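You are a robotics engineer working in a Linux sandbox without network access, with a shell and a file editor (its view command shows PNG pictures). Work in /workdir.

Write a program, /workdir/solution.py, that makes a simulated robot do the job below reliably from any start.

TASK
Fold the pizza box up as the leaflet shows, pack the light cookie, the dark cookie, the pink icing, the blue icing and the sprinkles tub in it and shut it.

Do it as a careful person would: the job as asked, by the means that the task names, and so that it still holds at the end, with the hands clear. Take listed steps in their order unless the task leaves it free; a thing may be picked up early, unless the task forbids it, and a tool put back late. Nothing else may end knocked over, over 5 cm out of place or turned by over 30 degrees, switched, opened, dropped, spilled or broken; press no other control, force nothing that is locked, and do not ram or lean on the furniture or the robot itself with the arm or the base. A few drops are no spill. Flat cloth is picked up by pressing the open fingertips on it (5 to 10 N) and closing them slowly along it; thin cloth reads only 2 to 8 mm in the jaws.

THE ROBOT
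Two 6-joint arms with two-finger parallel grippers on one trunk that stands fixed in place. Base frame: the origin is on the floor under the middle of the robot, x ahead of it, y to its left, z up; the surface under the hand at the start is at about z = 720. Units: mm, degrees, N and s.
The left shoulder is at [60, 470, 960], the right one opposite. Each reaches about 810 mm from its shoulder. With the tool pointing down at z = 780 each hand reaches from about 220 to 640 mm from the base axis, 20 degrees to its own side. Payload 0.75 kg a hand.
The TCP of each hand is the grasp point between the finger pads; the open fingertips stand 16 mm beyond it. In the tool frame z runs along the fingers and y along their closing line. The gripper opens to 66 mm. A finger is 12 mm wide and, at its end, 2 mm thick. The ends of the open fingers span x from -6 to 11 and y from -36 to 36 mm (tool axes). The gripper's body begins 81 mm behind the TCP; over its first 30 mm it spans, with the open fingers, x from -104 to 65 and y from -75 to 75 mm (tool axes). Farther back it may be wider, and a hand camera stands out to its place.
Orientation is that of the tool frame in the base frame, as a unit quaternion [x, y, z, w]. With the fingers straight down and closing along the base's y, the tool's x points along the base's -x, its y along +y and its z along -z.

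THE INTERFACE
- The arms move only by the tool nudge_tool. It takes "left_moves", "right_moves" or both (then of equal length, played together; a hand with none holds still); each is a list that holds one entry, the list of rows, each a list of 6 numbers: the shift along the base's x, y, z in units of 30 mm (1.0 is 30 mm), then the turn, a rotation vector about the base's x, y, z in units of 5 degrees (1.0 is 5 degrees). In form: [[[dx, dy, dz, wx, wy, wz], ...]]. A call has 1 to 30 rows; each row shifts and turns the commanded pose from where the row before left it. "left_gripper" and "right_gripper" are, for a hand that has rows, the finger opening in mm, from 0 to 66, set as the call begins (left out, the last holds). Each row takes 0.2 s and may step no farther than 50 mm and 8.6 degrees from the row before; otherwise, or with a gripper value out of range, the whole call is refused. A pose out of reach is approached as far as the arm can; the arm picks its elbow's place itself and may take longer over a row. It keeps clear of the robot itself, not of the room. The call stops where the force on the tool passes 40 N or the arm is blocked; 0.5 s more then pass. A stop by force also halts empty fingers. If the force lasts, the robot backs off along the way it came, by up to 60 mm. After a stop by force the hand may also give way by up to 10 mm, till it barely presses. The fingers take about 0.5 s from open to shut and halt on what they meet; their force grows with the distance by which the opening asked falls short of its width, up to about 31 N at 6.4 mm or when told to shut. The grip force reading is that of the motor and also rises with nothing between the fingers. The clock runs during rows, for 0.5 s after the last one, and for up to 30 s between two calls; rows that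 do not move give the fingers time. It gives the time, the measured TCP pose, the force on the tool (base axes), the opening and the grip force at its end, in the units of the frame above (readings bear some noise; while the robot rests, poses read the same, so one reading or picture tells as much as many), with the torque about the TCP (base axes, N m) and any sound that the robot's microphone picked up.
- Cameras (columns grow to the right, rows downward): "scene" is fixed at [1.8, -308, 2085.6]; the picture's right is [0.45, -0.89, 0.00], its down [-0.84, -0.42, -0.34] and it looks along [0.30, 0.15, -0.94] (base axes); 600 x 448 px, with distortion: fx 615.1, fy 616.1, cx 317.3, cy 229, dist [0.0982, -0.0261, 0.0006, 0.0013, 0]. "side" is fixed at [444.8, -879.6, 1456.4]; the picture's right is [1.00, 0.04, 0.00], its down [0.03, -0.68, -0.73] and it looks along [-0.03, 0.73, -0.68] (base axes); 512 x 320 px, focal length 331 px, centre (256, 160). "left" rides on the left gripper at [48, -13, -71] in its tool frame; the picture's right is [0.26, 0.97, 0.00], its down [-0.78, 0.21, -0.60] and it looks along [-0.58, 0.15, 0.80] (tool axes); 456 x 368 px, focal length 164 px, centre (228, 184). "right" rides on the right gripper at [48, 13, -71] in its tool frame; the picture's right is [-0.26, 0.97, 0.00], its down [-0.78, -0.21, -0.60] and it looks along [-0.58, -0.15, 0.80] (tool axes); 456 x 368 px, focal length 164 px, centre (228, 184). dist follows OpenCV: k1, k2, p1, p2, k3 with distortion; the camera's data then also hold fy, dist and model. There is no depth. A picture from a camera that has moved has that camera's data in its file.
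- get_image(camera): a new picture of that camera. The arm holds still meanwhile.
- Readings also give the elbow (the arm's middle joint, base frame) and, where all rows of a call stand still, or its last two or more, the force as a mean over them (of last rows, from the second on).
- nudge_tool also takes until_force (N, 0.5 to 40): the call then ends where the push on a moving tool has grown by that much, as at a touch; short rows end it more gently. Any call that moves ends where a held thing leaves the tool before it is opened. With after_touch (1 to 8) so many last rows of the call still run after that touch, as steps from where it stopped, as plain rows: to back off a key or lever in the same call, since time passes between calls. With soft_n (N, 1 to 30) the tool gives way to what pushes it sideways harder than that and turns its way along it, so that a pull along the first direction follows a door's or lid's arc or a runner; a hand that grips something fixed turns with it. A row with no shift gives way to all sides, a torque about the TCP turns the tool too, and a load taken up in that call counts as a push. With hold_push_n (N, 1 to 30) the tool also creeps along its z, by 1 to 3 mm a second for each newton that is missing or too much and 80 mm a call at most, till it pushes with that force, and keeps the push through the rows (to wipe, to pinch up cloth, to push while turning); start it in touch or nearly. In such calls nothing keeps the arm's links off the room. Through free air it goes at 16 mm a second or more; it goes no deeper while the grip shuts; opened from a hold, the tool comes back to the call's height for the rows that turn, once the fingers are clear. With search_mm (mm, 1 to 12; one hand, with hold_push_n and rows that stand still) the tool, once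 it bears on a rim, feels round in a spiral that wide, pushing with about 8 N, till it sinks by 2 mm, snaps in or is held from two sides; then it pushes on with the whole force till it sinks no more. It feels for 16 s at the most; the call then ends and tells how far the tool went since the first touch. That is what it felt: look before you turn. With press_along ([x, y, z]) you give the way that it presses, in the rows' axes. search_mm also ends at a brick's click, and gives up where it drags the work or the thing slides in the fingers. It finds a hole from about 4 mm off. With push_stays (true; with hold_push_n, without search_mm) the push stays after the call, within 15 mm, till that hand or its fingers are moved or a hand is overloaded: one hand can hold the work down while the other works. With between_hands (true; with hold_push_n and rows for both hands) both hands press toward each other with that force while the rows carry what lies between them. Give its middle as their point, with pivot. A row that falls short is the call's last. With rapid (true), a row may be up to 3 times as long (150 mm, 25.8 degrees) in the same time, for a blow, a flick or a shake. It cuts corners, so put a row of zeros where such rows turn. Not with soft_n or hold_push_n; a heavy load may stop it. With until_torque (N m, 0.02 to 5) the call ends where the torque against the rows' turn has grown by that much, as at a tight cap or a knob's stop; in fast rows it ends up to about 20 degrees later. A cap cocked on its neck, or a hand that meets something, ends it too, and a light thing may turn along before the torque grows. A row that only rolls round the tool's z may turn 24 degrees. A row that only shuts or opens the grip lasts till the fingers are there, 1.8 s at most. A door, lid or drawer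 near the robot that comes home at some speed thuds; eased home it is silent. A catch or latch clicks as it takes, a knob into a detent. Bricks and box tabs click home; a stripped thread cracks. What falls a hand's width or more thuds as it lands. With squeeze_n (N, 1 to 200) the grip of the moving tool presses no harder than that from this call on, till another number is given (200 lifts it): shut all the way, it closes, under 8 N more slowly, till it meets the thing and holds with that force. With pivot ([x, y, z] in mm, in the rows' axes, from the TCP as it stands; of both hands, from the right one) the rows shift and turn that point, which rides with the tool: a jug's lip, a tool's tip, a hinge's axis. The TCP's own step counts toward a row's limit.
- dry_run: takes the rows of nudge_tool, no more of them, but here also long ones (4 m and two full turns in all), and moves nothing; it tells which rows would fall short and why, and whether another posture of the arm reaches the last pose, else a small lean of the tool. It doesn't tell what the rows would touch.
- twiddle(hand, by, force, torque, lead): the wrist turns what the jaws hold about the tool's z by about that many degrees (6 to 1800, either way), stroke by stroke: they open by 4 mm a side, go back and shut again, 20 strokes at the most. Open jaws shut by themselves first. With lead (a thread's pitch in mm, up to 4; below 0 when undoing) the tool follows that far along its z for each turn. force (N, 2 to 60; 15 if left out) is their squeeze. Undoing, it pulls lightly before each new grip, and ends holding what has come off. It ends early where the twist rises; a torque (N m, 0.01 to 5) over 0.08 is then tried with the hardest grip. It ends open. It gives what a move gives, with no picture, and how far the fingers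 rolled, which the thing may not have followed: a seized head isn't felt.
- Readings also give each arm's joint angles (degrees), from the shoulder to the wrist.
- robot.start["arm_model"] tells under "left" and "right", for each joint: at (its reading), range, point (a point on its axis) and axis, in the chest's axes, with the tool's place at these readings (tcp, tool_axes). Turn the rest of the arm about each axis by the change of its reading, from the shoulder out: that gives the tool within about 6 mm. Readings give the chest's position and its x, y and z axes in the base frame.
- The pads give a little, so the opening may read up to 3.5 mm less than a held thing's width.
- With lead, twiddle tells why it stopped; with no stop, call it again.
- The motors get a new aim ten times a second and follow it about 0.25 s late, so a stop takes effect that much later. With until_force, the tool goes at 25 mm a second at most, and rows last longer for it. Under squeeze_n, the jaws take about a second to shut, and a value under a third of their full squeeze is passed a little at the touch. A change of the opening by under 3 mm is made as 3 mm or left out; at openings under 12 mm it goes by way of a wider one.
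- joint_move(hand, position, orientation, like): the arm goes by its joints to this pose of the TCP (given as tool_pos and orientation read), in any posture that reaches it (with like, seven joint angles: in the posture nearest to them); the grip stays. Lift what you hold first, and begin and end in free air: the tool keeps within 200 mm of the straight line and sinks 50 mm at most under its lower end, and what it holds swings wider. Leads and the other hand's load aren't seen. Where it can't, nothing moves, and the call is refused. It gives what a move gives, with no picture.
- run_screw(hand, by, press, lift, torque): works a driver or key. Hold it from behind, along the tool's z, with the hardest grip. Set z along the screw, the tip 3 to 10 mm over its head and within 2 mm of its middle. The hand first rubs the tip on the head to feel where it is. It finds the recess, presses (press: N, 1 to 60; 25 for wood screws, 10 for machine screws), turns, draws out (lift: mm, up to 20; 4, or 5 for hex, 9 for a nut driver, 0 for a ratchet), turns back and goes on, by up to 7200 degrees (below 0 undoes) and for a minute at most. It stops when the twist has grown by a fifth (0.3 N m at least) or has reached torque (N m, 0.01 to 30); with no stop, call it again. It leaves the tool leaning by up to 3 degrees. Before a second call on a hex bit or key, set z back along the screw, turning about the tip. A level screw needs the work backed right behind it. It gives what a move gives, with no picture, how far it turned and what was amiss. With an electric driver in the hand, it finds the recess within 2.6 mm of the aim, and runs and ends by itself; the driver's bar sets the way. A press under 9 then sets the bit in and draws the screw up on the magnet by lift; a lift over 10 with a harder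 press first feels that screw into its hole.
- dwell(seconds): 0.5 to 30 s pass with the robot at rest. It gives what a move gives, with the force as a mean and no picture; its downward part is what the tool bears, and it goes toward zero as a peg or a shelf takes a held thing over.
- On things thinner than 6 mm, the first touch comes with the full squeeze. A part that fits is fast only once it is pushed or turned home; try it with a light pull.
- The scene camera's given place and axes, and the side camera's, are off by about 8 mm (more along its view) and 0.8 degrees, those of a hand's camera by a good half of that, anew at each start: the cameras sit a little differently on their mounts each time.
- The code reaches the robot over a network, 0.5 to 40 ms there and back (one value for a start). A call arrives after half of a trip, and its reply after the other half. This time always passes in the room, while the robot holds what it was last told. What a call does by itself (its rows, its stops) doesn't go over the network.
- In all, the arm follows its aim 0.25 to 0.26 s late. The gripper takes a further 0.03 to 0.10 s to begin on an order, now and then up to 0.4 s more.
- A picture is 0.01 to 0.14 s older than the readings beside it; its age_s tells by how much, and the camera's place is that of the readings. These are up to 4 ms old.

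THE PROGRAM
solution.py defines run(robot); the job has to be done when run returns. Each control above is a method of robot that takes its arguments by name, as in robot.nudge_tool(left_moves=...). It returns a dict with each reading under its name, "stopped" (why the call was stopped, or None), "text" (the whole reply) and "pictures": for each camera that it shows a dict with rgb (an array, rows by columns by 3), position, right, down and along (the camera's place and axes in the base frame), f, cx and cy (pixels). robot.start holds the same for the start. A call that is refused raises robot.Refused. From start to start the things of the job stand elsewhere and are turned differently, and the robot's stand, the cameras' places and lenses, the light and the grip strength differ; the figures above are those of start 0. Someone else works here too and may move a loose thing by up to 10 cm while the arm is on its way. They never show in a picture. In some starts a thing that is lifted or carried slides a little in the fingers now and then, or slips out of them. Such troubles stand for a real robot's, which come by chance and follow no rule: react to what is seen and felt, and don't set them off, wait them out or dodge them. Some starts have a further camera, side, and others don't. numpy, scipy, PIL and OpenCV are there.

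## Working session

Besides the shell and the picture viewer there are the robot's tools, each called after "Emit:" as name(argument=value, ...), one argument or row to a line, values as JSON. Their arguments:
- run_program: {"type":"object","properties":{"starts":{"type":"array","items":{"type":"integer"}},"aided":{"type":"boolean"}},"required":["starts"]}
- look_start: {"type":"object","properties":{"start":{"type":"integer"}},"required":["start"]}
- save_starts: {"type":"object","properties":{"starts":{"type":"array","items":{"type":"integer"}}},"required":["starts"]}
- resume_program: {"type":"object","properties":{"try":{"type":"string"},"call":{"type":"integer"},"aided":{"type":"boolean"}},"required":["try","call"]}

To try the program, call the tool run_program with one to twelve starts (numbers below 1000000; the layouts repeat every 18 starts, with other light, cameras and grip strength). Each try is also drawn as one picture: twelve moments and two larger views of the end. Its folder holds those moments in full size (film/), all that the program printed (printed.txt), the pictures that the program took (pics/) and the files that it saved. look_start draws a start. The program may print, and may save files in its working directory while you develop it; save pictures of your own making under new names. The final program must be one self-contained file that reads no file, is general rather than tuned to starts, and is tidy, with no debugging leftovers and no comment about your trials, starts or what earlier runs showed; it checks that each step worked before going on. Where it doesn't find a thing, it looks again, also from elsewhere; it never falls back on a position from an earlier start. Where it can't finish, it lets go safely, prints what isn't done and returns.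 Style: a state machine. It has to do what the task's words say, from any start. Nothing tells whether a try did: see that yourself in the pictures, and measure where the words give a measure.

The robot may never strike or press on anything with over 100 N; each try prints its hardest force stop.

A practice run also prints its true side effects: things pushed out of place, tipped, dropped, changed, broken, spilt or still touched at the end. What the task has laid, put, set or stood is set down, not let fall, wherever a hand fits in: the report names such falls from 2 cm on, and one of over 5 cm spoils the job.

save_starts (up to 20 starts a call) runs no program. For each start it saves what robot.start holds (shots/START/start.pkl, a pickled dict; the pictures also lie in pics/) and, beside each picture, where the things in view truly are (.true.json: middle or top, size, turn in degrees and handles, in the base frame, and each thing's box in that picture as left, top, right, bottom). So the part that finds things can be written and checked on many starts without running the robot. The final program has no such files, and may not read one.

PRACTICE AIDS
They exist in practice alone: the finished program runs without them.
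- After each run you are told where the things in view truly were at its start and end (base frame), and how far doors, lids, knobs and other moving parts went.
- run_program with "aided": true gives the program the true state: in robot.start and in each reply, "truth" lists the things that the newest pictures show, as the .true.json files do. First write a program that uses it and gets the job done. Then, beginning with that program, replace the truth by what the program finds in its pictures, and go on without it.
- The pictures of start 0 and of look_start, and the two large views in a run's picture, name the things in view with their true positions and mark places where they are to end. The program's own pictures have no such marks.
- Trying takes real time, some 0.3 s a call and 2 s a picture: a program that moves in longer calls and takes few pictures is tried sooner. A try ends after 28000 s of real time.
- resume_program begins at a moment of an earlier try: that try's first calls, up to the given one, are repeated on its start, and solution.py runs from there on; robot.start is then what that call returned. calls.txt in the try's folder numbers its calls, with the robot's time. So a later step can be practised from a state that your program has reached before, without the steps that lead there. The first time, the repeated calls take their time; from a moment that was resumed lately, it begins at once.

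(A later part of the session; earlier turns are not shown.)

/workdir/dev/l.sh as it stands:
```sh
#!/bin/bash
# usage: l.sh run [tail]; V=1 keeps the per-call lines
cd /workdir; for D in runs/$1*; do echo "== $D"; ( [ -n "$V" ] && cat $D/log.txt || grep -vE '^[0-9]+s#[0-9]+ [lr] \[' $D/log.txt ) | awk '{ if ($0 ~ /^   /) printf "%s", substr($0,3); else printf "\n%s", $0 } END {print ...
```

Emit:
run_program(
  starts=[13,11,3,15,2,8],
  aided=true,
)

```text
start 13: the program ran to its end; ended at 1078 s after 661 calls; force stops 0; side effects: none; picture: runs/065_start13/film.png
truly, at the start (base frame, mm): pizza box middle [358.0, -161.0, 721.0], turned -180.0 degrees; light cookie middle [331.0, 256.0, 732.0], turned -92.0 degrees; pizza box inside top [358.0, -163.0, 723.0], turned -180.0 degrees; dark cookie middle [341.0, 179.0, 732.0], turned -72.0 degrees; pink icing middle [418.0, 253.0, 735.0], turned -92.0 degrees; blue icing middle [426.0, 176.0, 735.0], turned -92.0 degrees; sprinkles tub middle [500.0, 212.0, 735.0], turned -92.0 degrees; pizza box right front ear middle [242.0, -39.0, 721.0], turned to -0.0 degrees (shut 90.0, open 0.0); pizza box front wall middle [358.0, -40.0, 721.0], turned to -0.0 degrees (shut 90.0, open 0.0); pizza box wall top middle [358.0, -13.0, 721.0], turned to -0.0 degrees (shut 90.0, open 0.0); pizza box inner wall middle [358.0, 14.0, 721.0], turned to 0.0 degrees (shut 90.0, open 0.0); pizza box right side middle [243.0, -162.0, 721.0], turned to 0.0 degrees (shut 90.0, open 0.0); teal party tray middle [412.0, 215.0, 725.0], turned -92.0 degrees; pizza box left front ear middle [473.0, -38.0, 721.0], turned to -0.0 degrees (shut 90.0, open 0.0); pizza box left side middle [474.0, -161.0, 721.0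], turned to 0.0 degrees (shut 90.0, open 0.0); pizza box right back ear middle [243.0, -282.0, 721.0], turned to 0.0 degrees (shut 90.0, open 0.0)
truly, at the end (base frame, mm): pizza box middle [390.0, -221.0, 721.0], turned 166.0 degrees; light cookie middle [331.0, 256.0, 732.0], turned -92.0 degrees; pizza box inside top [390.0, -223.0, 723.0], turned 166.0 degrees; dark cookie middle [341.0, 179.0, 732.0], turned -72.0 degrees; pink icing middle [418.0, 253.0, 735.0], turned -92.0 degrees; blue icing middle [426.0, 176.0, 735.0], turned -92.0 degrees; sprinkles tub middle [500.0, 212.0, 735.0], turned -92.0 degrees; pizza box lid flap middle [309.0, -550.0, 786.0], turned to 1.1 degrees (shut 90.0, open 0.0); pizza box left lid wing middle [420.0, -465.0, 777.0], turned to 91.0 degrees (shut 90.0, open 0.0); teal party tray middle [412.0, 215.0, 725.0], turned -92.0 degrees; pizza box lid middle [335.0, -446.0, 758.0], turned to -1.9 degrees (shut 90.0, open 0.0); pizza box right lid wing middle [232.0, -423.0, 759.0], turned to 0.3 degrees (shut 90.0, open 0.0); pizza box left back ear middle [430.0, -328.0, 745.0], turned to 87.9 degrees (shut 90.0, open 0.0); pizza box back wall middle [362.0, -337.0, 728.0], turned to 16.5 degrees (shut 90.0, open 0.0)
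truly, parts that move: pizza box right front ear turns from 90 (shut) to 0 (open) degrees: -0 at the start, -14.8 to 152.2 on the way, 89.6 at the end; pizza box front wall turns from 90 (shut) to 0 (open) degrees: -0 at the start, -4.3 to 90.7 on the way, 89.5 at the end; pizza box wall top turns from 90 (shut) to 0 (open) degrees: -0 at the start, -0 to 98.1 on the way, 80.3 at the end; pizza box inner wall turns from 90 (shut) to 0 (open) degrees: 0 at the start, 0 to 108.1 on the way, 98.7 at the end; pizza box right side turns from 90 (shut) to 0 (open) degrees: 0 at the start, 0 to 141.2 on the way, 89.7 at the end; pizza box left front ear turns from 90 (shut) to 0 (open) degrees: -0 at the start, -20.2 to 151.2 on the way, 89.6 at the end; pizza box left side turns from 90 (shut) to 0 (open) degrees: 0 at the start, 0 to 145 on the way, 91.6 at the end; pizza box right back ear turns from 90 (shut) to 0 (open) degrees: 0 at the start, -14 to 150.9 on the way, 89.3 at the end

start 11: the program ran to its end; ended at 1183 s after 744 calls; force stops 0; side effects: none; picture: runs/065_start11/film.png
truly, at the start (base frame, mm): pizza box middle [306.0, -295.0, 721.0], turned 175.0 degrees; light cookie middle [283.0, 93.0, 732.0], turned -90.0 degrees; pizza box inside top [306.0, -297.0, 723.0], turned 175.0 degrees; dark cookie middle [295.0, 17.0, 732.0], turned -70.0 degrees; pink icing middle [370.0, 93.0, 735.0], turned -90.0 degrees; blue icing middle [380.0, 17.0, 735.0], turned -90.0 degrees; sprinkles tub middle [453.0, 55.0, 735.0], turned -90.0 degrees; teal party tray middle [365.0, 55.0, 725.0], turned -90.0 degrees; pizza box left side middle [422.0, -306.0, 721.0], turned to 0.0 degrees (shut 90.0, open 0.0); pizza box left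 back ear middle [411.0, -425.0, 721.0], turned to 0.0 degrees (shut 90.0, open 0.0); pizza box back wall middle [296.0, -416.0, 721.0], turned to -0.0 degrees (shut 90.0, open 0.0); pizza box left front ear middle [432.0, -184.0, 721.0], turned to -0.0 degrees (shut 90.0, open 0.0); pizza box inner wall middle [322.0, -121.0, 721.0], turned to 0.0 degrees (shut 90.0, open 0.0); pizza box front wall middle [317.0, -175.0, 721.0], turned to -0.0 degrees (shut 90.0, open 0.0); pizza box wall top middle [320.0, -148.0, 721.0], turned to -0.0 degrees (shut 90.0, open 0.0); pizza box right side middle [191.0, -285.0, 721.0], turned to 0.0 degrees (shut 90.0, open 0.0)
truly, at the end (base frame, mm): pizza box middle [386.0, -208.0, 721.0], turned 163.0 degrees; light cookie middle [283.0, 93.0, 732.0], turned -90.0 degrees; pizza box inside top [385.0, -210.0, 723.0], turned 163.0 degrees; dark cookie middle [295.0, 17.0, 732.0], turned -70.0 degrees; pink icing middle [370.0, 93.0, 735.0], turned -90.0 degrees; blue icing middle [380.0, 17.0, 735.0], turned -90.0 degrees; sprinkles tub middle [453.0, 55.0, 735.0], turned -90.0 degrees; pizza box lid flap middle [286.0, -535.0, 774.0], turned to -9.8 degrees (shut 90.0, open 0.0); pizza box left lid wing middle [401.0, -455.0, 772.0], turned to 89.8 degrees (shut 90.0, open 0.0); pizza box lid middle [318.0, -431.0, 753.0], turned to -2.4 degrees (shut 90.0, open 0.0); lighting board middle [535.0, 565.0, 767.0], turned -180.0 degrees; teal party tray middle [365.0, 55.0, 725.0], turned -90.0 degrees; pizza box right lid wing middle [216.0, -403.0, 754.0], turned to 0.3 degrees (shut 90.0, open 0.0); pizza box left back ear middle [420.0, -317.0, 746.0], turned to 88.9 degrees (shut 90.0, open 0.0); pizza box back wall middle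 [351.0, -323.0, 728.0], turned to 14.7 degrees (shut 90.0, open 0.0)
truly, parts that move: pizza box left side turns from 90 (shut) to 0 (open) degrees: 0 at the start, 0 to 144.7 on the way, 89.3 at the end; pizza box left back ear turns from 90 (shut) to 0 (open) degrees: 0 at the start, -20 to 151.4 on the way, 88.9 at the end; pizza box back wall turns from 90 (shut) to 0 (open) degrees: -0 at the start, -2 to 49.3 on the way, 14.7 at the end; pizza box left front ear turns from 90 (shut) to 0 (open) degrees: -0 at the start, -19.6 to 150.1 on the way, 89.6 at the end; pizza box inner wall turns from 90 (shut) to 0 (open) degrees: 0 at the start, 0 to 104 on the way, 95.3 at the end; pizza box front wall turns from 90 (shut) to 0 (open) degrees: -0 at the start, -4.4 to 90.6 on the way, 89.4 at the end; pizza box wall top turns from 90 (shut) to 0 (open) degrees: -0 at the start, -0 to 98.4 on the way, 83.8 at the end; pizza box right side turns from 90 (shut) to 0 (open) degrees: 0 at the start, 0 to 145.3 on the way, 91.6 at the end

start 3: the program ran to its end; ended at 1055 s after 625 calls; force stops 0; side effects: none; picture: runs/065_start3/film.png
truly, at the start (base frame, mm): pizza box middle [413.0, -246.0, 721.0], turned 165.0 degrees; light cookie middle [524.0, 62.0, 732.0], turned 82.0 degrees; pizza box inside top [413.0, -248.0, 723.0], turned 165.0 degrees; dark cookie middle [523.0, 139.0, 732.0], turned 102.0 degrees; pink icing middle [438.0, 74.0, 735.0], turned 82.0 degrees; blue icing middle [439.0, 151.0, 735.0], turned 82.0 degrees; sprinkles tub middle [361.0, 123.0, 735.0], turned 82.0 degrees; pizza box left side middle [525.0, -275.0, 721.0], turned to 0.0 degrees (shut 90.0, open 0.0); pizza box back wall middle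 [382.0, -363.0, 721.0], turned to -0.0 degrees (shut 90.0, open 0.0); pizza box left back ear middle [494.0, -392.0, 721.0], turned to 0.0 degrees (shut 90.0, open 0.0); pizza box front wall middle [444.0, -129.0, 721.0], turned to -0.0 degrees (shut 90.0, open 0.0); pizza box left front ear middle [556.0, -157.0, 721.0], turned to -0.0 degrees (shut 90.0, open 0.0); pizza box right side middle [301.0, -217.0, 721.0], turned to 0.0 degrees (shut 90.0, open 0.0); pizza box wall top middle [451.0, -103.0, 721.0], turned to -0.0 degrees (shut 90.0, open 0.0); teal party tray middle [448.0, 111.0, 725.0], turned 82.0 degrees; pizza box right back ear middle [271.0, -333.0, 721.0], turned to 0.0 degrees (shut 90.0, open 0.0)
truly, at the end (base frame, mm): pizza box middle [379.0, -217.0, 721.0], turned 165.0 degrees; light cookie middle [524.0, 62.0, 732.0], turned 82.0 degrees; pizza box inside top [378.0, -219.0, 723.0], turned 165.0 degrees; dark cookie middle [523.0, 139.0, 732.0], turned 102.0 degrees; pink icing middle [438.0, 74.0, 735.0], turned 82.0 degrees; blue icing middle [439.0, 151.0, 735.0], turned 82.0 degrees; sprinkles tub middle [361.0, 123.0, 735.0], turned 82.0 degrees; pizza box lid flap middle [294.0, -544.0, 789.0], turned to -1.0 degrees (shut 90.0, open 0.0); pizza box left lid wing middle [406.0, -461.0, 779.0], turned to 89.8 degrees (shut 90.0, open 0.0); pizza box lid middle [321.0, -441.0, 760.0], turned to -1.8 degrees (shut 90.0, open 0.0); teal party tray middle [448.0, 111.0, 725.0], turned 82.0 degrees; pizza box right lid wing middle [218.0, -417.0, 761.0], turned to 0.3 degrees (shut 90.0, open 0.0); lighting board middle [535.0, 615.0, 767.0], turned -180.0 degrees; pizza box left back ear middle [418.0, -325.0, 746.0], turned to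 87.0 degrees (shut 90.0, open 0.0); pizza box back wall middle [349.0, -333.0, 729.0], turned to 17.2 degrees (shut 90.0, open 0.0)
truly, parts that move: pizza box left side turns from 90 (shut) to 0 (open) degrees: 0 at the start, 0 to 145.2 on the way, 89.2 at the end; pizza box back wall turns from 90 (shut) to 0 (open) degrees: -0 at the start, -2.4 to 49.2 on the way, 17.2 at the end; pizza box left back ear turns from 90 (shut) to 0 (open) degrees: 0 at the start, -21.2 to 148.2 on the way, 87 at the end; pizza box front wall turns from 90 (shut) to 0 (open) degrees: -0 at the start, -3.8 to 90.6 on the way, 89.4 at the end; pizza box left front ear turns from 90 (shut) to 0 (open) degrees: -0 at the start, -20.8 to 149.1 on the way, 89.6 at the end; pizza box right side turns from 90 (shut) to 0 (open) degrees: 0 at the start, 0 to 145.4 on the way, 91.6 at the end; pizza box wall top turns from 90 (shut) to 0 (open) degrees: -0 at the start, -0 to 97.7 on the way, 84.9 at the end; pizza box right back ear turns from 90 (shut) to 0 (open) degrees: 0 at the start, -21.6 to 151.8 on the way, 89.8 at the end

start 15: the program ran to its end; ended at 1629 s after 1075 calls; force stops 0; side effects: none; picture: runs/065_start15/film.png
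truly, at the start (base frame, mm): pizza box middle [383.0, -336.0, 721.0], turned 171.0 degrees; light cookie middle [342.0, 52.0, 732.0], turned -100.0 degrees; pizza box inside top [382.0, -337.0, 723.0], turned 171.0 degrees; dark cookie middle [341.0, -25.0, 732.0], turned -80.0 degrees; pink icing middle [427.0, 37.0, 735.0], turned -100.0 degrees; blue icing middle [425.0, -39.0, 735.0], turned -100.0 degrees; sprinkles tub middle [503.0, -14.0, 735.0], turned -100.0 degrees; teal party tray middle [416.0, 1.0, 725.0], turned -100.0 degrees; pizza box front wall middle [401.0, -216.0, 721.0], turned to -0.0 degrees (shut 90.0, open 0.0); pizza box right front ear middle [287.0, -197.0, 721.0], turned to -0.0 degrees (shut 90.0, open 0.0); pizza box wall top middle [406.0, -189.0, 721.0], turned to -0.0 degrees (shut 90.0, open 0.0); pizza box inner wall middle [410.0, -163.0, 721.0], turned to 0.0 degrees (shut 90.0, open 0.0); pizza box right side middle [268.0, -318.0, 721.0], turned to 0.0 degrees (shut 90.0, open 0.0); pizza box left front ear middle [516.0, -233.0, 721.0], turned to -0.0 degrees (shut 90.0, open 0.0); pizza box left side middle [497.0, -353.0, 721.0], turned to 0.0 degrees (shut 90.0, open 0.0); pizza box back wall middle [364.0, -455.0, 721.0], turned to -0.0 degrees (shut 90.0, open 0.0)
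truly, at the end (base frame, mm): pizza box middle [373.0, -214.0, 721.0], turned -176.0 degrees; light cookie middle [340.0, -260.0, 731.0], turned -21.0 degrees; pizza box inside top [374.0, -216.0, 723.0], turned -176.0 degrees; dark cookie middle [335.0, -184.0, 731.0], turned -166.0 degrees; pink icing middle [421.0, -267.0, 734.0], turned -68.0 degrees; blue icing middle [405.0, -222.0, 734.0], turned 173.0 degrees; sprinkles tub middle [416.0, -173.0, 734.0], turned 170.0 degrees; lighting board middle [585.0, 515.0, 767.0], turned -180.0 degrees; pizza box back wall middle [380.0, -311.0, 746.0], turned to 88.6 degrees (shut 90.0, open 0.0); pizza box right back ear middle [315.0, -312.0, 746.0], turned to 89.6 degrees (shut 90.0, open 0.0); pizza box left back ear middle [445.0, -303.0, 746.0], turned to 89.5 degrees (shut 90.0, open 0.0); teal party tray middle [420.0, 4.0, 725.0], turned -99.0 degrees
truly, parts that move: pizza box front wall turns from 90 (shut) to 0 (open) degrees: -0 at the start, -4.1 to 90.7 on the way, 89.4 at the end; pizza box right front ear turns from 90 (shut) to 0 (open) degrees: -0 at the start, -19.3 to 153.5 on the way, 89.6 at the end; pizza box wall top turns from 90 (shut) to 0 (open) degrees: -0 at the start, -0 to 97.9 on the way, 83 at the end; pizza box inner wall turns from 90 (shut) to 0 (open) degrees: 0 at the start, 0 to 105.7 on the way, 96.1 at the end; pizza box right side turns from 90 (shut) to 0 (open) degrees: 0 at the start, 0 to 144.5 on the way, 89.6 at the end; pizza box left front ear turns from 90 (shut) to 0 (open) degrees: -0 at the start, -20.2 to 150.9 on the way, 89.6 at the end; pizza box left side turns from 90 (shut) to 0 (open) degrees: 0 at the start, 0 to 144.9 on the way, 89.5 at the end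; pizza box back wall turns from 90 (shut) to 0 (open) degrees: -0 at the start, -1.8 to 90.5 on the way, 88.6 at the end

start 2: the program ran to its end; ended at 1076 s after 673 calls; force stops 0; side effects: none; picture: runs/065_start2/film.png
truly, at the start (base frame, mm): pizza box middle [408.0, -250.0, 721.0], turned 148.0 degrees; light cookie middle [328.0, 92.0, 732.0], turned -86.0 degrees; pizza box inside top [407.0, -251.0, 723.0], turned 148.0 degrees; dark cookie middle [345.0, 17.0, 732.0], turned -66.0 degrees; pink icing middle [415.0, 98.0, 735.0], turned -86.0 degrees; blue icing middle [430.0, 23.0, 735.0], turned -86.0 degrees; sprinkles tub middle [500.0, 65.0, 735.0], turned -86.0 degrees; teal party tray middle [412.0, 59.0, 725.0], turned -86.0 degrees; pizza box right side middle [310.0, -189.0, 721.0], turned to 0.0 degrees (shut 90.0, open 0.0); pizza box front wall middle [472.0, -147.0, 721.0], turned to -0.0 degrees (shut 90.0, open 0.0); pizza box right front ear middle [374.0, -85.0, 721.0], turned to -0.0 degrees (shut 90.0, open 0.0); pizza box wall top middle [486.0, -124.0, 721.0], turned to -0.0 degrees (shut 90.0, open 0.0); pizza box back wall middle [344.0, -352.0, 721.0], turned to -0.0 degrees (shut 90.0, open 0.0); pizza box right back ear middle [247.0, -291.0, 721.0], turned to 0.0 degrees (shut 90.0, open 0.0); pizza box inner wall middle [500.0, -101.0, 721.0], turned to 0.0 degrees (shut 90.0, open 0.0); pizza box left side middle [506.0, -311.0, 721.0], turned to 0.0 degrees (shut 90.0, open 0.0)
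truly, at the end (base frame, mm): pizza box middle [375.0, -224.0, 721.0], turned 167.0 degrees; light cookie middle [328.0, 92.0, 732.0], turned -86.0 degrees; pizza box inside top [375.0, -225.0, 723.0], turned 167.0 degrees; dark cookie middle [345.0, 17.0, 732.0], turned -66.0 degrees; pink icing middle [415.0, 98.0, 735.0], turned -86.0 degrees; blue icing middle [430.0, 23.0, 735.0], turned -86.0 degrees; sprinkles tub middle [500.0, 65.0, 735.0], turned -86.0 degrees; pizza box lid flap middle [300.0, -553.0, 788.0], turned to -2.5 degrees (shut 90.0, open 0.0); pizza box left lid wing middle [409.0, -467.0, 779.0], turned to 89.0 degrees (shut 90.0, open 0.0); pizza box lid middle [324.0, -449.0, 760.0], turned to -1.9 degrees (shut 90.0, open 0.0); pizza box right lid wing middle [220.0, -428.0, 761.0], turned to 0.8 degrees (shut 90.0, open 0.0); teal party tray middle [412.0, 59.0, 725.0], turned -86.0 degrees; lighting board middle [585.0, 565.0, 767.0], turned -180.0 degrees; pizza box left back ear middle [418.0, -330.0, 746.0], turned to 87.4 degrees (shut 90.0, open 0.0); pizza box back wall middle [349.0, -340.0, 729.0], turned to 17.2 degrees (shut 90.0, open 0.0)
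truly, parts that move: pizza box right side turns from 90 (shut) to 0 (open) degrees: 0 at the start, 0 to 145.4 on the way, 91.6 at the end; pizza box front wall turns from 90 (shut) to 0 (open) degrees: -0 at the start, -3.6 to 90.7 on the way, 89.5 at the end; pizza box right front ear turns from 90 (shut) to 0 (open) degrees: -0 at the start, -21.4 to 135.2 on the way, 89.6 at the end; pizza box wall top turns from 90 (shut) to 0 (open) degrees: -0 at the start, -0 to 97.8 on the way, 80.4 at the end; pizza box back wall turns from 90 (shut) to 0 (open) degrees: -0 at the start, -2.4 to 50 on the way, 17.2 at the end; pizza box right back ear turns from 90 (shut) to 0 (open) degrees: 0 at the start, -21.8 to 151.8 on the way, 89.9 at the end; pizza box inner wall turns from 90 (shut) to 0 (open) degrees: 0 at the start, 0 to 106.3 on the way, 98.6 at the end; pizza box left side turns from 90 (shut) to 0 (open) degrees: 0 at the start, 0 to 144.4 on the way, 89.1 at the end

start 8: the program ran to its end; ended at 1084 s after 662 calls; force stops 0; side effects: none; picture: runs/065_start8/film.png
truly, at the start (base frame, mm): pizza box middle [401.0, -181.0, 721.0], turned 153.0 degrees; light cookie middle [287.0, 213.0, 732.0], turned -95.0 degrees; pizza box inside top [401.0, -183.0, 723.0], turned 153.0 degrees; dark cookie middle [292.0, 136.0, 732.0], turned -75.0 degrees; pink icing middle [373.0, 205.0, 735.0], turned -95.0 degrees; blue icing middle [376.0, 128.0, 735.0], turned -95.0 degrees; sprinkles tub middle [452.0, 159.0, 735.0], turned -95.0 degrees; pizza box right side middle [298.0, -129.0, 721.0], turned to 0.0 degrees (shut 90.0, open 0.0); pizza box right front ear middle [354.0, -20.0, 721.0], turned to -0.0 degrees (shut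 90.0, open 0.0); pizza box front wall middle [456.0, -74.0, 721.0], turned to -0.0 degrees (shut 90.0, open 0.0); pizza box wall top middle [469.0, -50.0, 721.0], turned to -0.0 degrees (shut 90.0, open 0.0); teal party tray middle [365.0, 167.0, 725.0], turned -95.0 degrees; pizza box right back ear middle [244.0, -236.0, 721.0], turned to 0.0 degrees (shut 90.0, open 0.0); pizza box inner wall middle [481.0, -26.0, 721.0], turned to 0.0 degrees (shut 90.0, open 0.0); pizza box back wall middle [347.0, -289.0, 721.0], turned to -0.0 degrees (shut 90.0, open 0.0); pizza box left side middle [504.0, -234.0, 721.0], turned to 0.0 degrees (shut 90.0, open 0.0)
truly, at the end (base frame, mm): pizza box middle [368.0, -225.0, 721.0], turned 167.0 degrees; light cookie middle [287.0, 213.0, 732.0], turned -95.0 degrees; pizza box inside top [368.0, -227.0, 723.0], turned 167.0 degrees; dark cookie middle [292.0, 136.0, 732.0], turned -75.0 degrees; pink icing middle [373.0, 205.0, 735.0], turned -95.0 degrees; blue icing middle [376.0, 128.0, 735.0], turned -95.0 degrees; sprinkles tub middle [452.0, 159.0, 735.0], turned -95.0 degrees; pizza box lid flap middle [295.0, -550.0, 806.0], turned to -1.1 degrees (shut 90.0, open 0.0); pizza box left lid wing middle [404.0, -464.0, 788.0], turned to 88.9 degrees (shut 90.0, open 0.0); pizza box lid middle [318.0, -448.0, 769.0], turned to -1.3 degrees (shut 90.0, open 0.0); teal party tray middle [365.0, 167.0, 725.0], turned -95.0 degrees; pizza box right lid wing middle [214.0, -427.0, 770.0], turned to 0.2 degrees (shut 90.0, open 0.0); pizza box left back ear middle [410.0, -332.0, 745.0], turned to 87.2 degrees (shut 90.0, open 0.0); pizza box back wall middle [342.0, -342.0, 730.0], turned to 20.8 degrees (shut 90.0, open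 0.0); lighting board middle [535.0, 665.0, 767.0], turned -180.0 degrees
truly, parts that move: pizza box right side turns from 90 (shut) to 0 (open) degrees: 0 at the start, 0 to 145.9 on the way, 89.9 at the end; pizza box right front ear turns from 90 (shut) to 0 (open) degrees: -0 at the start, -23.1 to 150.9 on the way, 89.6 at the end; pizza box front wall turns from 90 (shut) to 0 (open) degrees: -0 at the start, -3.2 to 90.6 on the way, 89.5 at the end; pizza box wall top turns from 90 (shut) to 0 (open) degrees: -0 at the start, -0 to 98.1 on the way, 81.8 at the end; pizza box right back ear turns from 90 (shut) to 0 (open) degrees: 0 at the start, -23.5 to 150.1 on the way, 88.8 at the end; pizza box inner wall turns from 90 (shut) to 0 (open) degrees: 0 at the start, 0 to 107.6 on the way, 97.2 at the end; pizza box back wall turns from 90 (shut) to 0 (open) degrees: -0 at the start, -2 to 50.2 on the way, 20.8 at the end; pizza box left side turns from 90 (shut) to 0 (open) degrees: 0 at the start, 0 to 145 on the way, 91.6 at the end
```

```bash
cd /workdir; dev/l.sh 065_start13 70; dev/l.sh 065_start15 100
```

```text
== runs/065_start13

#81 survey [359 -160.4 180.6] [0.6 1 0.3] longer 0.5 m[5 4 0]
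#83 move_box [405 -325 162]
#83 move_blank [405 -325 162] m[3 63 15]
#93 move_box [405 -325 162]
#93 move_blank [405 -325 162] m[-13 34 11]
#103 lift_side 1 m[-9 -23 -13] sN=74(-0) eNf=0(-0)
#152 stand_side 1 m[-2 2 0] sN=84(+1) eNf=-1(-0) eNb=-1(+1)
#172 lift_side -1 m[-20 0 -5] sF=53(-1) eFf=1(-1)
#222 move_box [405 -325 162] m[0 1 -1]
#232 stand_side -1 m[8 -4 0] sF=78(-2) eFf=0(+2) eFb=0(-1)
#252 stand_side -1 m[3 1 0] sF=86(-1) eFf=-8(+2) eFb=-8(-0)
#272 move_box [412 -385 187] m[3 3 -1]
#282 fold_ear 1 -1 m[-32 -30 -20] sN=84(-0) eNf=61(-1)
#306 move_box [412 -385 187] m[2 2 -1]
#316 fold_ear 1 -1 m[-4 -1 -1] sN=84(+1) eNf=90(-1)
#338 fold_ear -1 -1 m[3 -1 1] sF=86(-1) eFf=90(-0)
#362 fold_ear 1 1 m[-6 1 2] sN=84(+0) eNb=90(+2)
#386 fold_ear -1 1 m[12 11 -6] sF=87(-0) eFb=88(+3)
#410 tip_over -1 m[-5 -2 -1] fr=26(+0)
#429 raise_front m[-3 0 0] fr=50(+1)
#448 roll_front m[3 -7 0] fr=52(+0) ri=57(-5) in=16(+5)
#475 lock_front
#485 STOP 1 slip
#494 heard: click, click m[-1 -1 -1] fr=90(+1) ri=79(-0) in=100(+7) eNf=90(+9) eFf=90(+9)
#504 level_ridge m[-2 -1 0] ri=79(+5)
#512 tip_over 1 m[-1 -2 -1] ri=79(+5) ba=18(-1)
#531 move_box [365 -222 167] m[2 -3 0] ri=79(+5)
#541 fold_wing -1 m[4 4 0] ba=17(+1) li=-2(-2) fl=1(-1) wF=91(-2)
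#568 move_box [405 -205 190]
wings: the fingers missed the card m[1 0 0] ba=17(+0) li=-2(+0) fl=1(-6) wF=91(-1)
#584 move_box [405 -205 190]
wings: the fingers missed the card m[2 0 0] ba=16(-0) li=-2(+0) fl=1(-2) wF=91(-2)
#601 move_box [405 -205 190]
wings: the fingers missed the card m[2 0 0] ba=16(+1) li=-2(-1) fl=1(-3) wF=91(-2)
#618 move_box [405 -205 190]
wings: the fingers missed the card m[2 0 0] ba=16(+0) li=-2(+0) fl=1(-5) wF=91(-1)
#635 move_box [405 -205 190]
wings: the fingers missed the card m[3 -1 0] ba=16(-1) li=-2(+1) fl=1(-2) wF=91(-2)
#652 move_box [405 -205 190]
wings: the fingers missed the card
Not done: wings, flap, packing, lid
#661 end wings cpu 105
== runs/065_start15

#81 survey [380.8 -337.7 171.2] [-2 -2.1 0.2] longer -2.1 m[1 0 0]
#83 lift_side 1
sides: the fingers missed the ear m[13 -2 -3] sN=0(-3) eNf=0(+0)
#117 lift_side 1
sides: the fingers missed the ear m[13 -3 -3] sN=0(-1) eNf=0(+1)
#153 lift_side 1
sides: the fingers missed the ear m[10 -1 -3] sN=0(-2) eNf=0(-1)
#189 lift_side 1 m[9 -10 2] sN=51(-0) eNf=1(-0)
#239 stand_side 1 m[-8 -1 0] sN=77(+0) eNf=0(-1) eNb=0(+2)
#259 stand_side 1 m[0 1 0] sN=86(-8) eNf=-6(+10) eNb=-7(+7)
#279 stand_side 1 m[0 2 0] sN=86(-8) eNf=-7(+10) eNb=-7(+7)
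#299 stand_side 1 m[0 0 0] sN=86(+1) eNf=-8(-2) eNb=-8(+1)
#319 lift_side -1 m[-8 10 -1] sF=36(-3) eFf=-2(+0)
#368 lift_side -1 m[-17 6 0] fl=0(-4) sF=75(-0) eFf=1(+1)
#392 stand_side -1 m[2 -1 0] fl=0(-4) sF=86(-2) eFf=-6(+2) eFb=-7(-2)
#412 stand_side -1 m[-3 1 0] fl=0(-4) sF=86(-2) eFf=-8(+2) eFb=-8(-2) wF=0(+4)
#432 move_box [412 -385 187] m[0 1 0] fl=0(-4) wF=0(+4)
#442 fold_ear 1 -1 m[1 1 2] sN=86(+1) eNf=91(-1) wF=0(+4)
#466 fold_ear -1 -1 m[27 -15 14] sF=87(-1) eFf=83(-0) wF=0(+4)
#490 move_box [412 -385 187] m[1 -2 0] wF=0(+4)
#500 fold_ear -1 -1 m[6 -3 3] sF=87(-1) eFf=90(-1) wF=0(+4)
#521 fold_ear 1 1 m[-6 2 2] sN=87(+1) eNb=90(+2) wF=0(+4)
#545 fold_ear -1 1 m[4 5 -3] sF=87(-2) eFb=89(+1) wF=0(+4)
#569 tip_over -1 m[0 -1 1] fr=25(+1) wF=0(+5)
#588 raise_front m[-1 -3 0] fr=50(+1) wF=0(+5)
#607 roll_front m[7 -13 -1] fr=52(-0) ri=57(-6) in=18(+7) wF=0(+5)
#634 lock_front
#655 heard: click, click m[9 1 0] fr=90(+0) ri=80(-32) in=99(+18) eNf=90(+1) eFf=90(+0) wF=0(+5)
#665 level_ridge m[-2 -1 0] wF=0(+5)
#673 tip_over 1 m[6 -6 -4] ba=18(-1) wF=0(+5)
#692 move_box [365 -229.3 167] m[0 -3 0] wF=0(+5)
#702 fold_wing -1 m[3 4 0] ba=19(+1) li=-2(-1) fl=-2(-4) wF=89(-4)
#729 move_box [405 -226.2 190] m[0 0 -1] wF=89(-4)
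#739 fold_wing 1 m[-5 2 1] ba=18(+1) li=-2(-1) fl=0(-0) wN=90(-0)
#766 fold_flap m[-1 1 0] ba=18(+2) li=-2(-3) fl=69(-0) things lie[1 0] dae[0 1] pie[3 1] ble[1 1] spe[2 2]
#792 move_box [390 -260 183] m[1 -1 -1] things lie[1 0] dae[0 1] pie[3 1] ble[1 1] spe[2 2]
#803 transfer right light cookie [356.8 -301.6 723] took tilt 14 gap 49.9 off [-1 2.1] z 12.7 m[0 -1 0] things li[36 39]e[-1 2] dae[0 1] pie[2 1] ble[1 2] spe[2 2]
#831 transfer right dark cookie [353.6 -225.5 723] took tilt 0 gap 52.5 off [-0.4 -1.7] z 11.1 m[-2 -1 1] things li[36 38]e[-1 2] da[36 -36]e[0 1] pie[3 1] ble[2 1] spe[2 1]
#863 transfer right pink icing [438.4 -309.4 723] took tilt 26 gap 40.9 off [-1.9 -2.9] z 9.7 m[4 -2 1] things li[37 38]e[-1 2] da[37 -37]e[-1 2] pi[-45 53]e[1 1] ble[2 1] spe[2 1]
#909 transfer right blue icing [423 -261 723] took tilt 14 gap 40.4 off [2 0.1] z 8.6 m[-1 -1 0] things li[37 38]e[-1 2] da[37 -37]e[-1 2] pi[-45 53]e[1 1] bl[-33 4]e[1 1] spe[1 1]
#936 transfer right sprinkles tub [437.2 -209.8 723] took tilt 26 gap 41.1 off [-3 3.2] z 13.6 m[2 10 0] things li[38 42]e[0 2] da[38 -35]e[0 2] pi[-44 57]e[2 0] bl[-31 10]e[1 0] sp[-46 -38]
#976 move_box [370 -212.3 183] m[0 -4 1]
#986 shut_lid m[1 0 0] ba=89(+1) li=91(-0) fl=89(-15)
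#1060 press_lid m[-1 -2 0] ba=89(+0) li=93(-0) fl=86(-14)
#1075 end done cpu 117
```

```bash
cd /workdir && grep -A14 -m2 'move_box \[ *405. *-205' runs/065_start13/log.txt | cut -c1-150; for s in 11 3 2 8; do dev/l.sh 065_start$s 70 | head -48 | cut -c1-150; done
```

```text
916s#568 move_box [ 405. -205.  190.]
922s#569 r [-119  446  230] e [0 2 0] F [15 -5 -5] g 30.0 30.0 0.0 
927s#572 r [-93  -1  21] e [-1 -1  0] F [9 8 6] g  30.0 0.0 
929s#573 r [-93  -1  21] e [-1 -1 -1] F [9 9 6] g 0.0 5.3 33.0 
wings: the fingers missed the card
   moved [1 0 0] err [ 1.   0.1 -0.3] ba=17(+0) li=-2(+0) fl=1(-6) wF=91(-1)
942s#584 move_box [ 405. -205.  190.]
950s#585 r [-123  446  231] e [-4  1  1] F [ 6 -2  1] g 30.0 30.0 0.0 
955s#588 r [-93   0  21] e [-1  0 -1] F [10 10  6] g  30.0 0.0 
957s#589 r [-95  -1  21] e [-2 -1  0] F [12 11  8] g 0.0 5.0 32.8 
wings: the fingers missed the card
   moved [2 0 0] err [ 1.2  0.5 -0.2] ba=16(-0) li=-2(+0) fl=1(-2) wF=91(-2)
970s#601 move_box [ 405. -205.  190.]
979s#602 r [-118  448  231] e [-1  2  1] F [11 -4 -3] g 30.0 30.0 0.0 
984s#605 r [-93  -1  21] e [-1 -1  0] F [9 9 6] g  30.0 0.1 
986s#606 r [-95  -1  22] e [-3 -1  0] F [6 6 8] g 0.0 5.3 32.7 
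wings: the fingers missed the card
   moved [2 0 0] err [ 1.1  0.5 -0.4] ba=16(+1) li=-2(-1) fl=1(-3) wF=91(-2)
999s#618 move_box [ 405. -205.  190.]
1008s#619 r [-119  448  230] e [-2  2  0] F [10 -4 -3] g 30.0 30.0 0.0 
1013s#622 r [-94  -1  21] e [-1 -1 -1] F [10  9  6] g  30.0 0.1 
== runs/065_start11

#81 survey [304.3 -297 175.1] [-2.1 -1.6 0.2] longer -0.1 m[1 0 0]
#83 move_box [405 -325 162]
#83 move_blank [405 -325 162] m[-12 6 1]
#93 lift_side 1
sides: the fingers missed the ear m[10 -3 -3] sN=0(-1) eNf=0(-2)
#129 lift_side 1
sides: the fingers missed the ear m[8 0 -4] sN=0(-4) eNf=0(+0)
#163 lift_side 1 m[15 -16 4] sN=55(-2) eNf=1(+1)
#210 stand_side 1 m[-7 1 0] sN=77(-1) eNf=-0(-0) eNb=0(+0)
#230 stand_side 1 m[1 1 0] sN=86(-8) eNf=-7(+10) eNb=-7(+6)
#250 stand_side 1 m[2 -1 0] sN=87(-0) eNf=-9(+2) eNb=-9(+1)
#270 lift_side -1 m[-5 -1 -2] sF=48(-0) eFf=-2(-1)
#318 stand_side -1 m[8 -5 0] sF=78(-1) eFf=-1(+1) eFb=0(-2)
#338 stand_side -1 m[2 0 0] sF=86(-2) eFf=-7(+1) eFb=-8(+0) wF=0(+4)
#358 move_box [412 -385 187] m[1 4 -1] wF=0(+4)
#368 fold_ear 1 -1 m[-43 -35 -24] sN=87(-1) eNf=74(-1) wF=0(+4)
#392 move_box [412 -385 187] m[1 1 0] wF=0(+4)
#402 fold_ear 1 -1 m[0 -2 0] sN=87(-1) eNf=92(-1) wF=0(+4)
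#423 fold_ear -1 -1 m[9 -4 4] sF=86(-1) eFf=89(+1) wF=0(+5)
#447 fold_ear 1 1 m[-3 3 2] sN=87(-0) eNb=90(+2) wF=0(+5)
#471 fold_ear -1 1 m[3 3 -1] sF=86(-1) eFb=90(+2) wF=0(+5)
#495 tip_over -1 m[1 1 1] fr=26(+2) wF=0(+5)
#514 raise_front m[0 -2 0] fr=50(+2) wF=0(+5)
#533 roll_front m[4 -12 0] fr=52(-1) ri=57(-2) in=22(+3) wF=0(+5)
#560 lock_front
#582 heard: click, click m[7 3 0] fr=90(+2) ri=80(-0) in=99(+9) eNf=90(-6) eFf=90(-8) wF=0(+5)
#592 level_ridge m[-1 -2 1] ri=80(+4) wF=0(+5)
#600 tip_over 1 m[17 -11 -8] ri=80(+5) ba=18(-1) wF=0(+5)
#619 move_box [365 -222 167] m[1 -1 0] ri=80(+5) wF=0(+5)
#629 fold_wing -1 m[16 14 -3] ba=15(+2) li=-2(-2) fl=-10(-1) wF=90(-3)
#656 move_box [405 -205 190]
wings: the fingers missed the card m[0 -1 0] ba=15(+2) li=-2(-2) fl=-10(-2) wF=90(-4)
#672 move_box [405 -205 190]
wings: the fingers missed the card m[0 0 0] ba=15(+2) li=-2(-1) fl=-10(-4) wF=90(-3)
#688 move_box [405 -205 190]
wings: the fingers missed the card m[0 0 0] ba=15(+2) li=-2(-2) fl=-10(-2) wF=90(-4)
#704 move_box [405 -205 190]
wings: the fingers missed the card m[0 0 0] ba=15(+2) li=-2(-3) fl=-10(-2) wF=90(-4)
#720 move_box [405 -205 190]
wings: the fingers missed the card m[1 0 0] ba=15(+2) li=-2(-2) fl=-10(-4) wF=90(-2)
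#736 move_box [405 -205 190]
wings: the fingers missed the card
Not done: wings, flap, packing, lid
#744 end wings cpu 111
== runs/065_start3

#81 survey [410.9 -244.9 165.4] [-2.5 1.1 0] longer 2.2 m[3 2 0]
#83 move_box [405 -325 162]
#83 move_blank [405 -325 162] m[6 26 2]
#93 lift_side 1 m[8 -6 3] sN=48(+1) eNf=-0(-3)
#144 stand_side 1 m[-8 0 0] sN=77(+0) eNf=-0(-2) eNb=0(+1)
#164 stand_side 1 m[-1 0 0] sN=86(+0) eNf=-8(+1) eNb=-9(+2)
#184 lift_side -1 m[-39 -4 -4] sF=46(+1) eFf=-1(-1)
#233 stand_side -1 m[7 -5 0] sF=78(-0) eFf=-1(+1) eFb=0(+1)
#253 stand_side -1 m[1 -1 0] sF=86(-1) eFf=-8(+1) eFb=-8(+1)
#273 move_box [412 -385 187] m[1 -2 0]
#283 fold_ear 1 -1 m[-14 -16 -9] sN=87(+1) eNf=84(-0)
#307 fold_ear -1 -1 m[8 -7 4] sF=87(-1) eFf=88(+2)
#331 fold_ear 1 1 m[-5 2 1] sN=87(+1) eNb=90(+2)
#355 fold_ear -1 1 m[11 10 -6] sF=87(-0) eFb=88(+2)
#379 tip_over -1 m[-4 -3 -1] fr=26(+1)
#398 raise_front m[-1 0 0] fr=50(+3)
#417 roll_front m[1 -6 0] fr=52(+1) ri=57(-1) in=19(+1)
#444 lock_front
#457 STOP 1 slip
#463 heard: click, click m[2 1 0] fr=90(+2) ri=81(-6) in=98(-8) eNf=90(-2) eFf=90(-6)
#473 level_ridge m[-2 -1 0]
#481 tip_over 1 m[1 -3 -2] ba=18(-2)
#500 move_box [365 -222 167] m[0 -2 0]
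#510 fold_wing -1 m[11 7 -2] ba=17(+0) li=-2(-0) fl=-1(-3) wF=90(-4)
#537 move_box [405 -205 190]
wings: the fingers missed the card m[-1 0 0] ba=17(+0) li=-2(-1) fl=-1(-4) wF=90(-4)
#553 move_box [405 -205 190]
wings: the fingers missed the card m[-1 0 0] ba=17(-0) li=-2(+0) fl=-1(-3) wF=90(-4)
#569 move_box [405 -205 190]
wings: the fingers missed the card m[-1 0 0] ba=17(+1) li=-2(-1) fl=-1(-3) wF=90(-3)
#585 move_box [405 -205 190]
wings: the fingers missed the card m[-2 0 0] ba=17(+0) li=-2(-0) fl=-1(-4) wF=90(-4)
#601 move_box [405 -205 190]
wings: the fingers missed the card m[-1 0 0] ba=17(-0) li=-2(-0) fl=-1(-2) wF=90(-4)
#617 move_box [405 -205 190]
wings: the fingers missed the card
Not done: wings, flap, packing, lid
#625 end wings cpu 103
== runs/065_start2

#81 survey [406.1 -248.3 148.6] [-1.9 1.3 0.4] longer 1.9 m[3 2 0]
#83 move_box [405 -325 162]
#83 move_blank [405 -325 162] m[10 34 -10]
#93 lift_side 1
sides: the fingers missed the ear m[8 -2 -4] sN=0(-1) eNf=0(-4)
#129 move_box [405 -325 162]
#129 move_blank [405 -325 162] m[29 -3 -8]
#139 lift_side 1 m[19 -14 2] sN=47(-1) eNf=1(-2)
#189 move_box [405 -325 162]
#189 move_blank [405 -325 162] m[17 -7 -1]
#199 stand_side 1 m[-7 -1 0] sN=78(-1) eNf=-0(-0) eNb=0(+1)
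#219 stand_side 1 m[0 -2 0] sN=86(-1) eNf=-9(+9) eNb=-9(+1)
#239 lift_side -1 m[-23 -1 -4] eNf=-9(+9) sF=77(-0) eFf=1(+1)
#289 stand_side -1 m[1 -2 0] eNf=-9(+9) sF=86(+0) eFf=-7(-1) eFb=-7(-1)
#309 move_box [412 -385 187] m[2 0 0] eNf=-9(+9)
#319 fold_ear 1 -1 m[-17 -15 -10] sN=87(-1) eNf=80(+8)
#343 fold_ear -1 -1 m[10 -7 4] eNf=80(+7) sF=86(-0) eFf=88(+5)
#367 fold_ear 1 1 m[-2 3 1] sN=87(-1) eNf=80(+7) eNb=90(+0) eFf=88(+5)
#391 fold_ear -1 1 m[7 8 -5] eNf=80(+7) sF=86(-0) eFf=88(+5) eFb=88(+0) wF=0(+4)
#415 tip_over -1 m[-4 -3 -1] fr=26(-1) eNf=80(+7) eFf=88(+6) wF=0(+5)
#434 move_box [412 -385 187] m[4 -1 0] eNf=80(+7) eFf=88(+6) wF=0(+5)
#444 raise_front m[2 -1 0] fr=50(+6) eNf=81(+5) eFf=88(+4) wF=0(+5)
#463 roll_front m[6 -6 0] fr=52(+1) ri=57(-1) in=16(+3) eFf=88(+4) wF=0(+5)
#489 lock_front
#511 heard: click, click m[7 3 0] fr=90(+3) ri=80(+1) in=99(-3) eNf=90(-5) eFf=90(-5) wF=0(+5)
#521 level_ridge m[-1 -4 1] wF=0(+5)
#529 tip_over 1 m[10 -7 -5] ba=18(+2) wF=0(+5)
#548 move_box [365 -222 167] m[3 -2 0] wF=0(+5)
#558 fold_wing -1 m[3 0 0] ba=17(+0) li=-2(+0) fl=-2(-3) wF=89(-4)
#585 move_box [405 -205 190]
wings: the fingers missed the card m[0 -1 1] ba=17(+1) li=-2(-1) fl=-2(-3) wF=89(-3)
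#601 move_box [405 -205 190]
wings: the fingers missed the card m[0 -1 0] ba=17(+1) li=-2(-1) fl=-2(-2) wF=89(-3)
#617 move_box [405 -205 190]
wings: the fingers missed the card m[0 -1 0] ba=17(+1) li=-2(-1) fl=-2(-4) wF=89(-3)
#633 move_box [405 -205 190]
wings: the fingers missed the card m[0 -1 1] ba=17(+1) li=-2(-1) fl=-2(-3) wF=89(-3)
#649 move_box [405 -205 190]
wings: the fingers missed the card m[1 -1 0] ba=17(+1) li=-2(-1) fl=-2(-2) wF=89(-4)
#665 move_box [405 -205 190]
wings: the fingers missed the card
Not done: wings, flap, packing, lid
#673 end wings cpu 113
== runs/065_start8

#83 survey [401 -176.2 153.4] [-0.2 5.2 0.4] longer 1.9 m[4 3 0]
#85 move_box [405 -325 162]
#85 move_blank [405 -325 162] m[4 54 -4]
#95 move_box [405 -325 162]
#95 move_blank [405 -325 162] m[3 10 -1]
#105 lift_side 1 m[17 -6 6] sN=47(-1) eNf=-1(-1)
#151 stand_side 1 m[-7 0 0] sN=78(-0) eNf=-1(-1) eNb=0(+1)
#171 stand_side 1 m[1 0 0] sN=86(-5) eNf=-8(+10) eNb=-8(+4)
#191 stand_side 1 m[3 -1 0] sN=87(-7) eNf=-10(+14) eNb=-10(+12)
#211 lift_side -1 m[-12 -2 -5] sN=87(-7) eNf=-10(+13) eNb=-10(+12) sF=46(+1) eFf=0(-1)
#256 stand_side -1 m[7 -4 0] sN=87(-7) eNf=-10(+13) eNb=-10(+12) sF=78(+1) eFf=-0(-1) eFb=0(-0)
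#276 stand_side -1 m[-1 1 0] sN=86(-7) eNf=-10(+14) eNb=-10(+13) sF=86(-0) eFf=-8(+1) eFb=-8(+1)
#296 move_box [412 -385 187] m[-1 1 -1] sN=86(-7) eNf=-10(+14) eNb=-10(+13)
#306 fold_ear 1 -1 m[-1 0 0] sN=87(-7) eNf=90(+5) eNb=-10(+13)
#330 fold_ear -1 -1 m[5 -3 2] sN=87(-8) eNf=90(+5) eNb=-10(+13) sF=86(-0) eFf=90(+0) wF=0(+4)
#354 fold_ear 1 1 m[-8 4 3] sN=88(+1) eNf=90(+5) eNb=89(+2) wF=0(+4)
#378 fold_ear -1 1 m[9 11 -6] eNf=89(+5) sF=87(+0) eFb=88(+1) wF=0(+5)
#402 tip_over -1 m[-2 -1 0] fr=26(-1) wF=0(+5)
#421 raise_front m[0 -1 0] fr=49(+5) wF=0(+5)
#440 roll_front m[5 -6 0] fr=52(+1) ri=57(-0) in=17(+1) wF=0(+5)
#467 lock_front
#478 STOP 1 slip
#490 heard: click, click m[3 2 0] fr=90(+4) ri=80(-10) in=99(-4) eNf=90(-9) eFf=90(-8) wF=0(+4)
#500 level_ridge m[-1 -3 0] wF=0(+4)
#508 tip_over 1 m[6 -4 -2] ba=18(-0) wF=0(+5)
#527 move_box [365 -222 167] m[0 -3 0] wF=0(+5)
#537 fold_wing -1 m[2 3 0] ba=22(+3) li=-1(-3) fl=-1(-6) wF=89(-2)
#564 move_box [405 -205 190]
wings: the fingers missed the card m[2 -1 0] ba=21(+0) li=-1(+0) fl=-1(-6) wF=89(-2)
#580 move_box [405 -205 190]
wings: the fingers missed the card m[0 -1 0] ba=21(+1) li=-1(-2) fl=-1(-3) wF=89(-2)
#598 move_box [405 -205 190]
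wings: the fingers missed the card m[1 -1 0] ba=21(+1) li=-1(-1) fl=-1(-5) wF=89(-2)
#616 move_box [405 -205 190]
wings: the fingers missed the card m[1 -1 0] ba=21(+0) li=-1(+1) fl=-1(-7) wF=89(-2)
#634 move_box [405 -205 190]
wings: the fingers missed the card m[0 -1 0] ba=21(+1) li=-1(-1) fl=-1(-3) wF=89(-2)
#652 move_box [405 -205 190]
wings: the fingers missed the card
Not done: wings, flap, packing, lid
#662 end wings cpu 105
```

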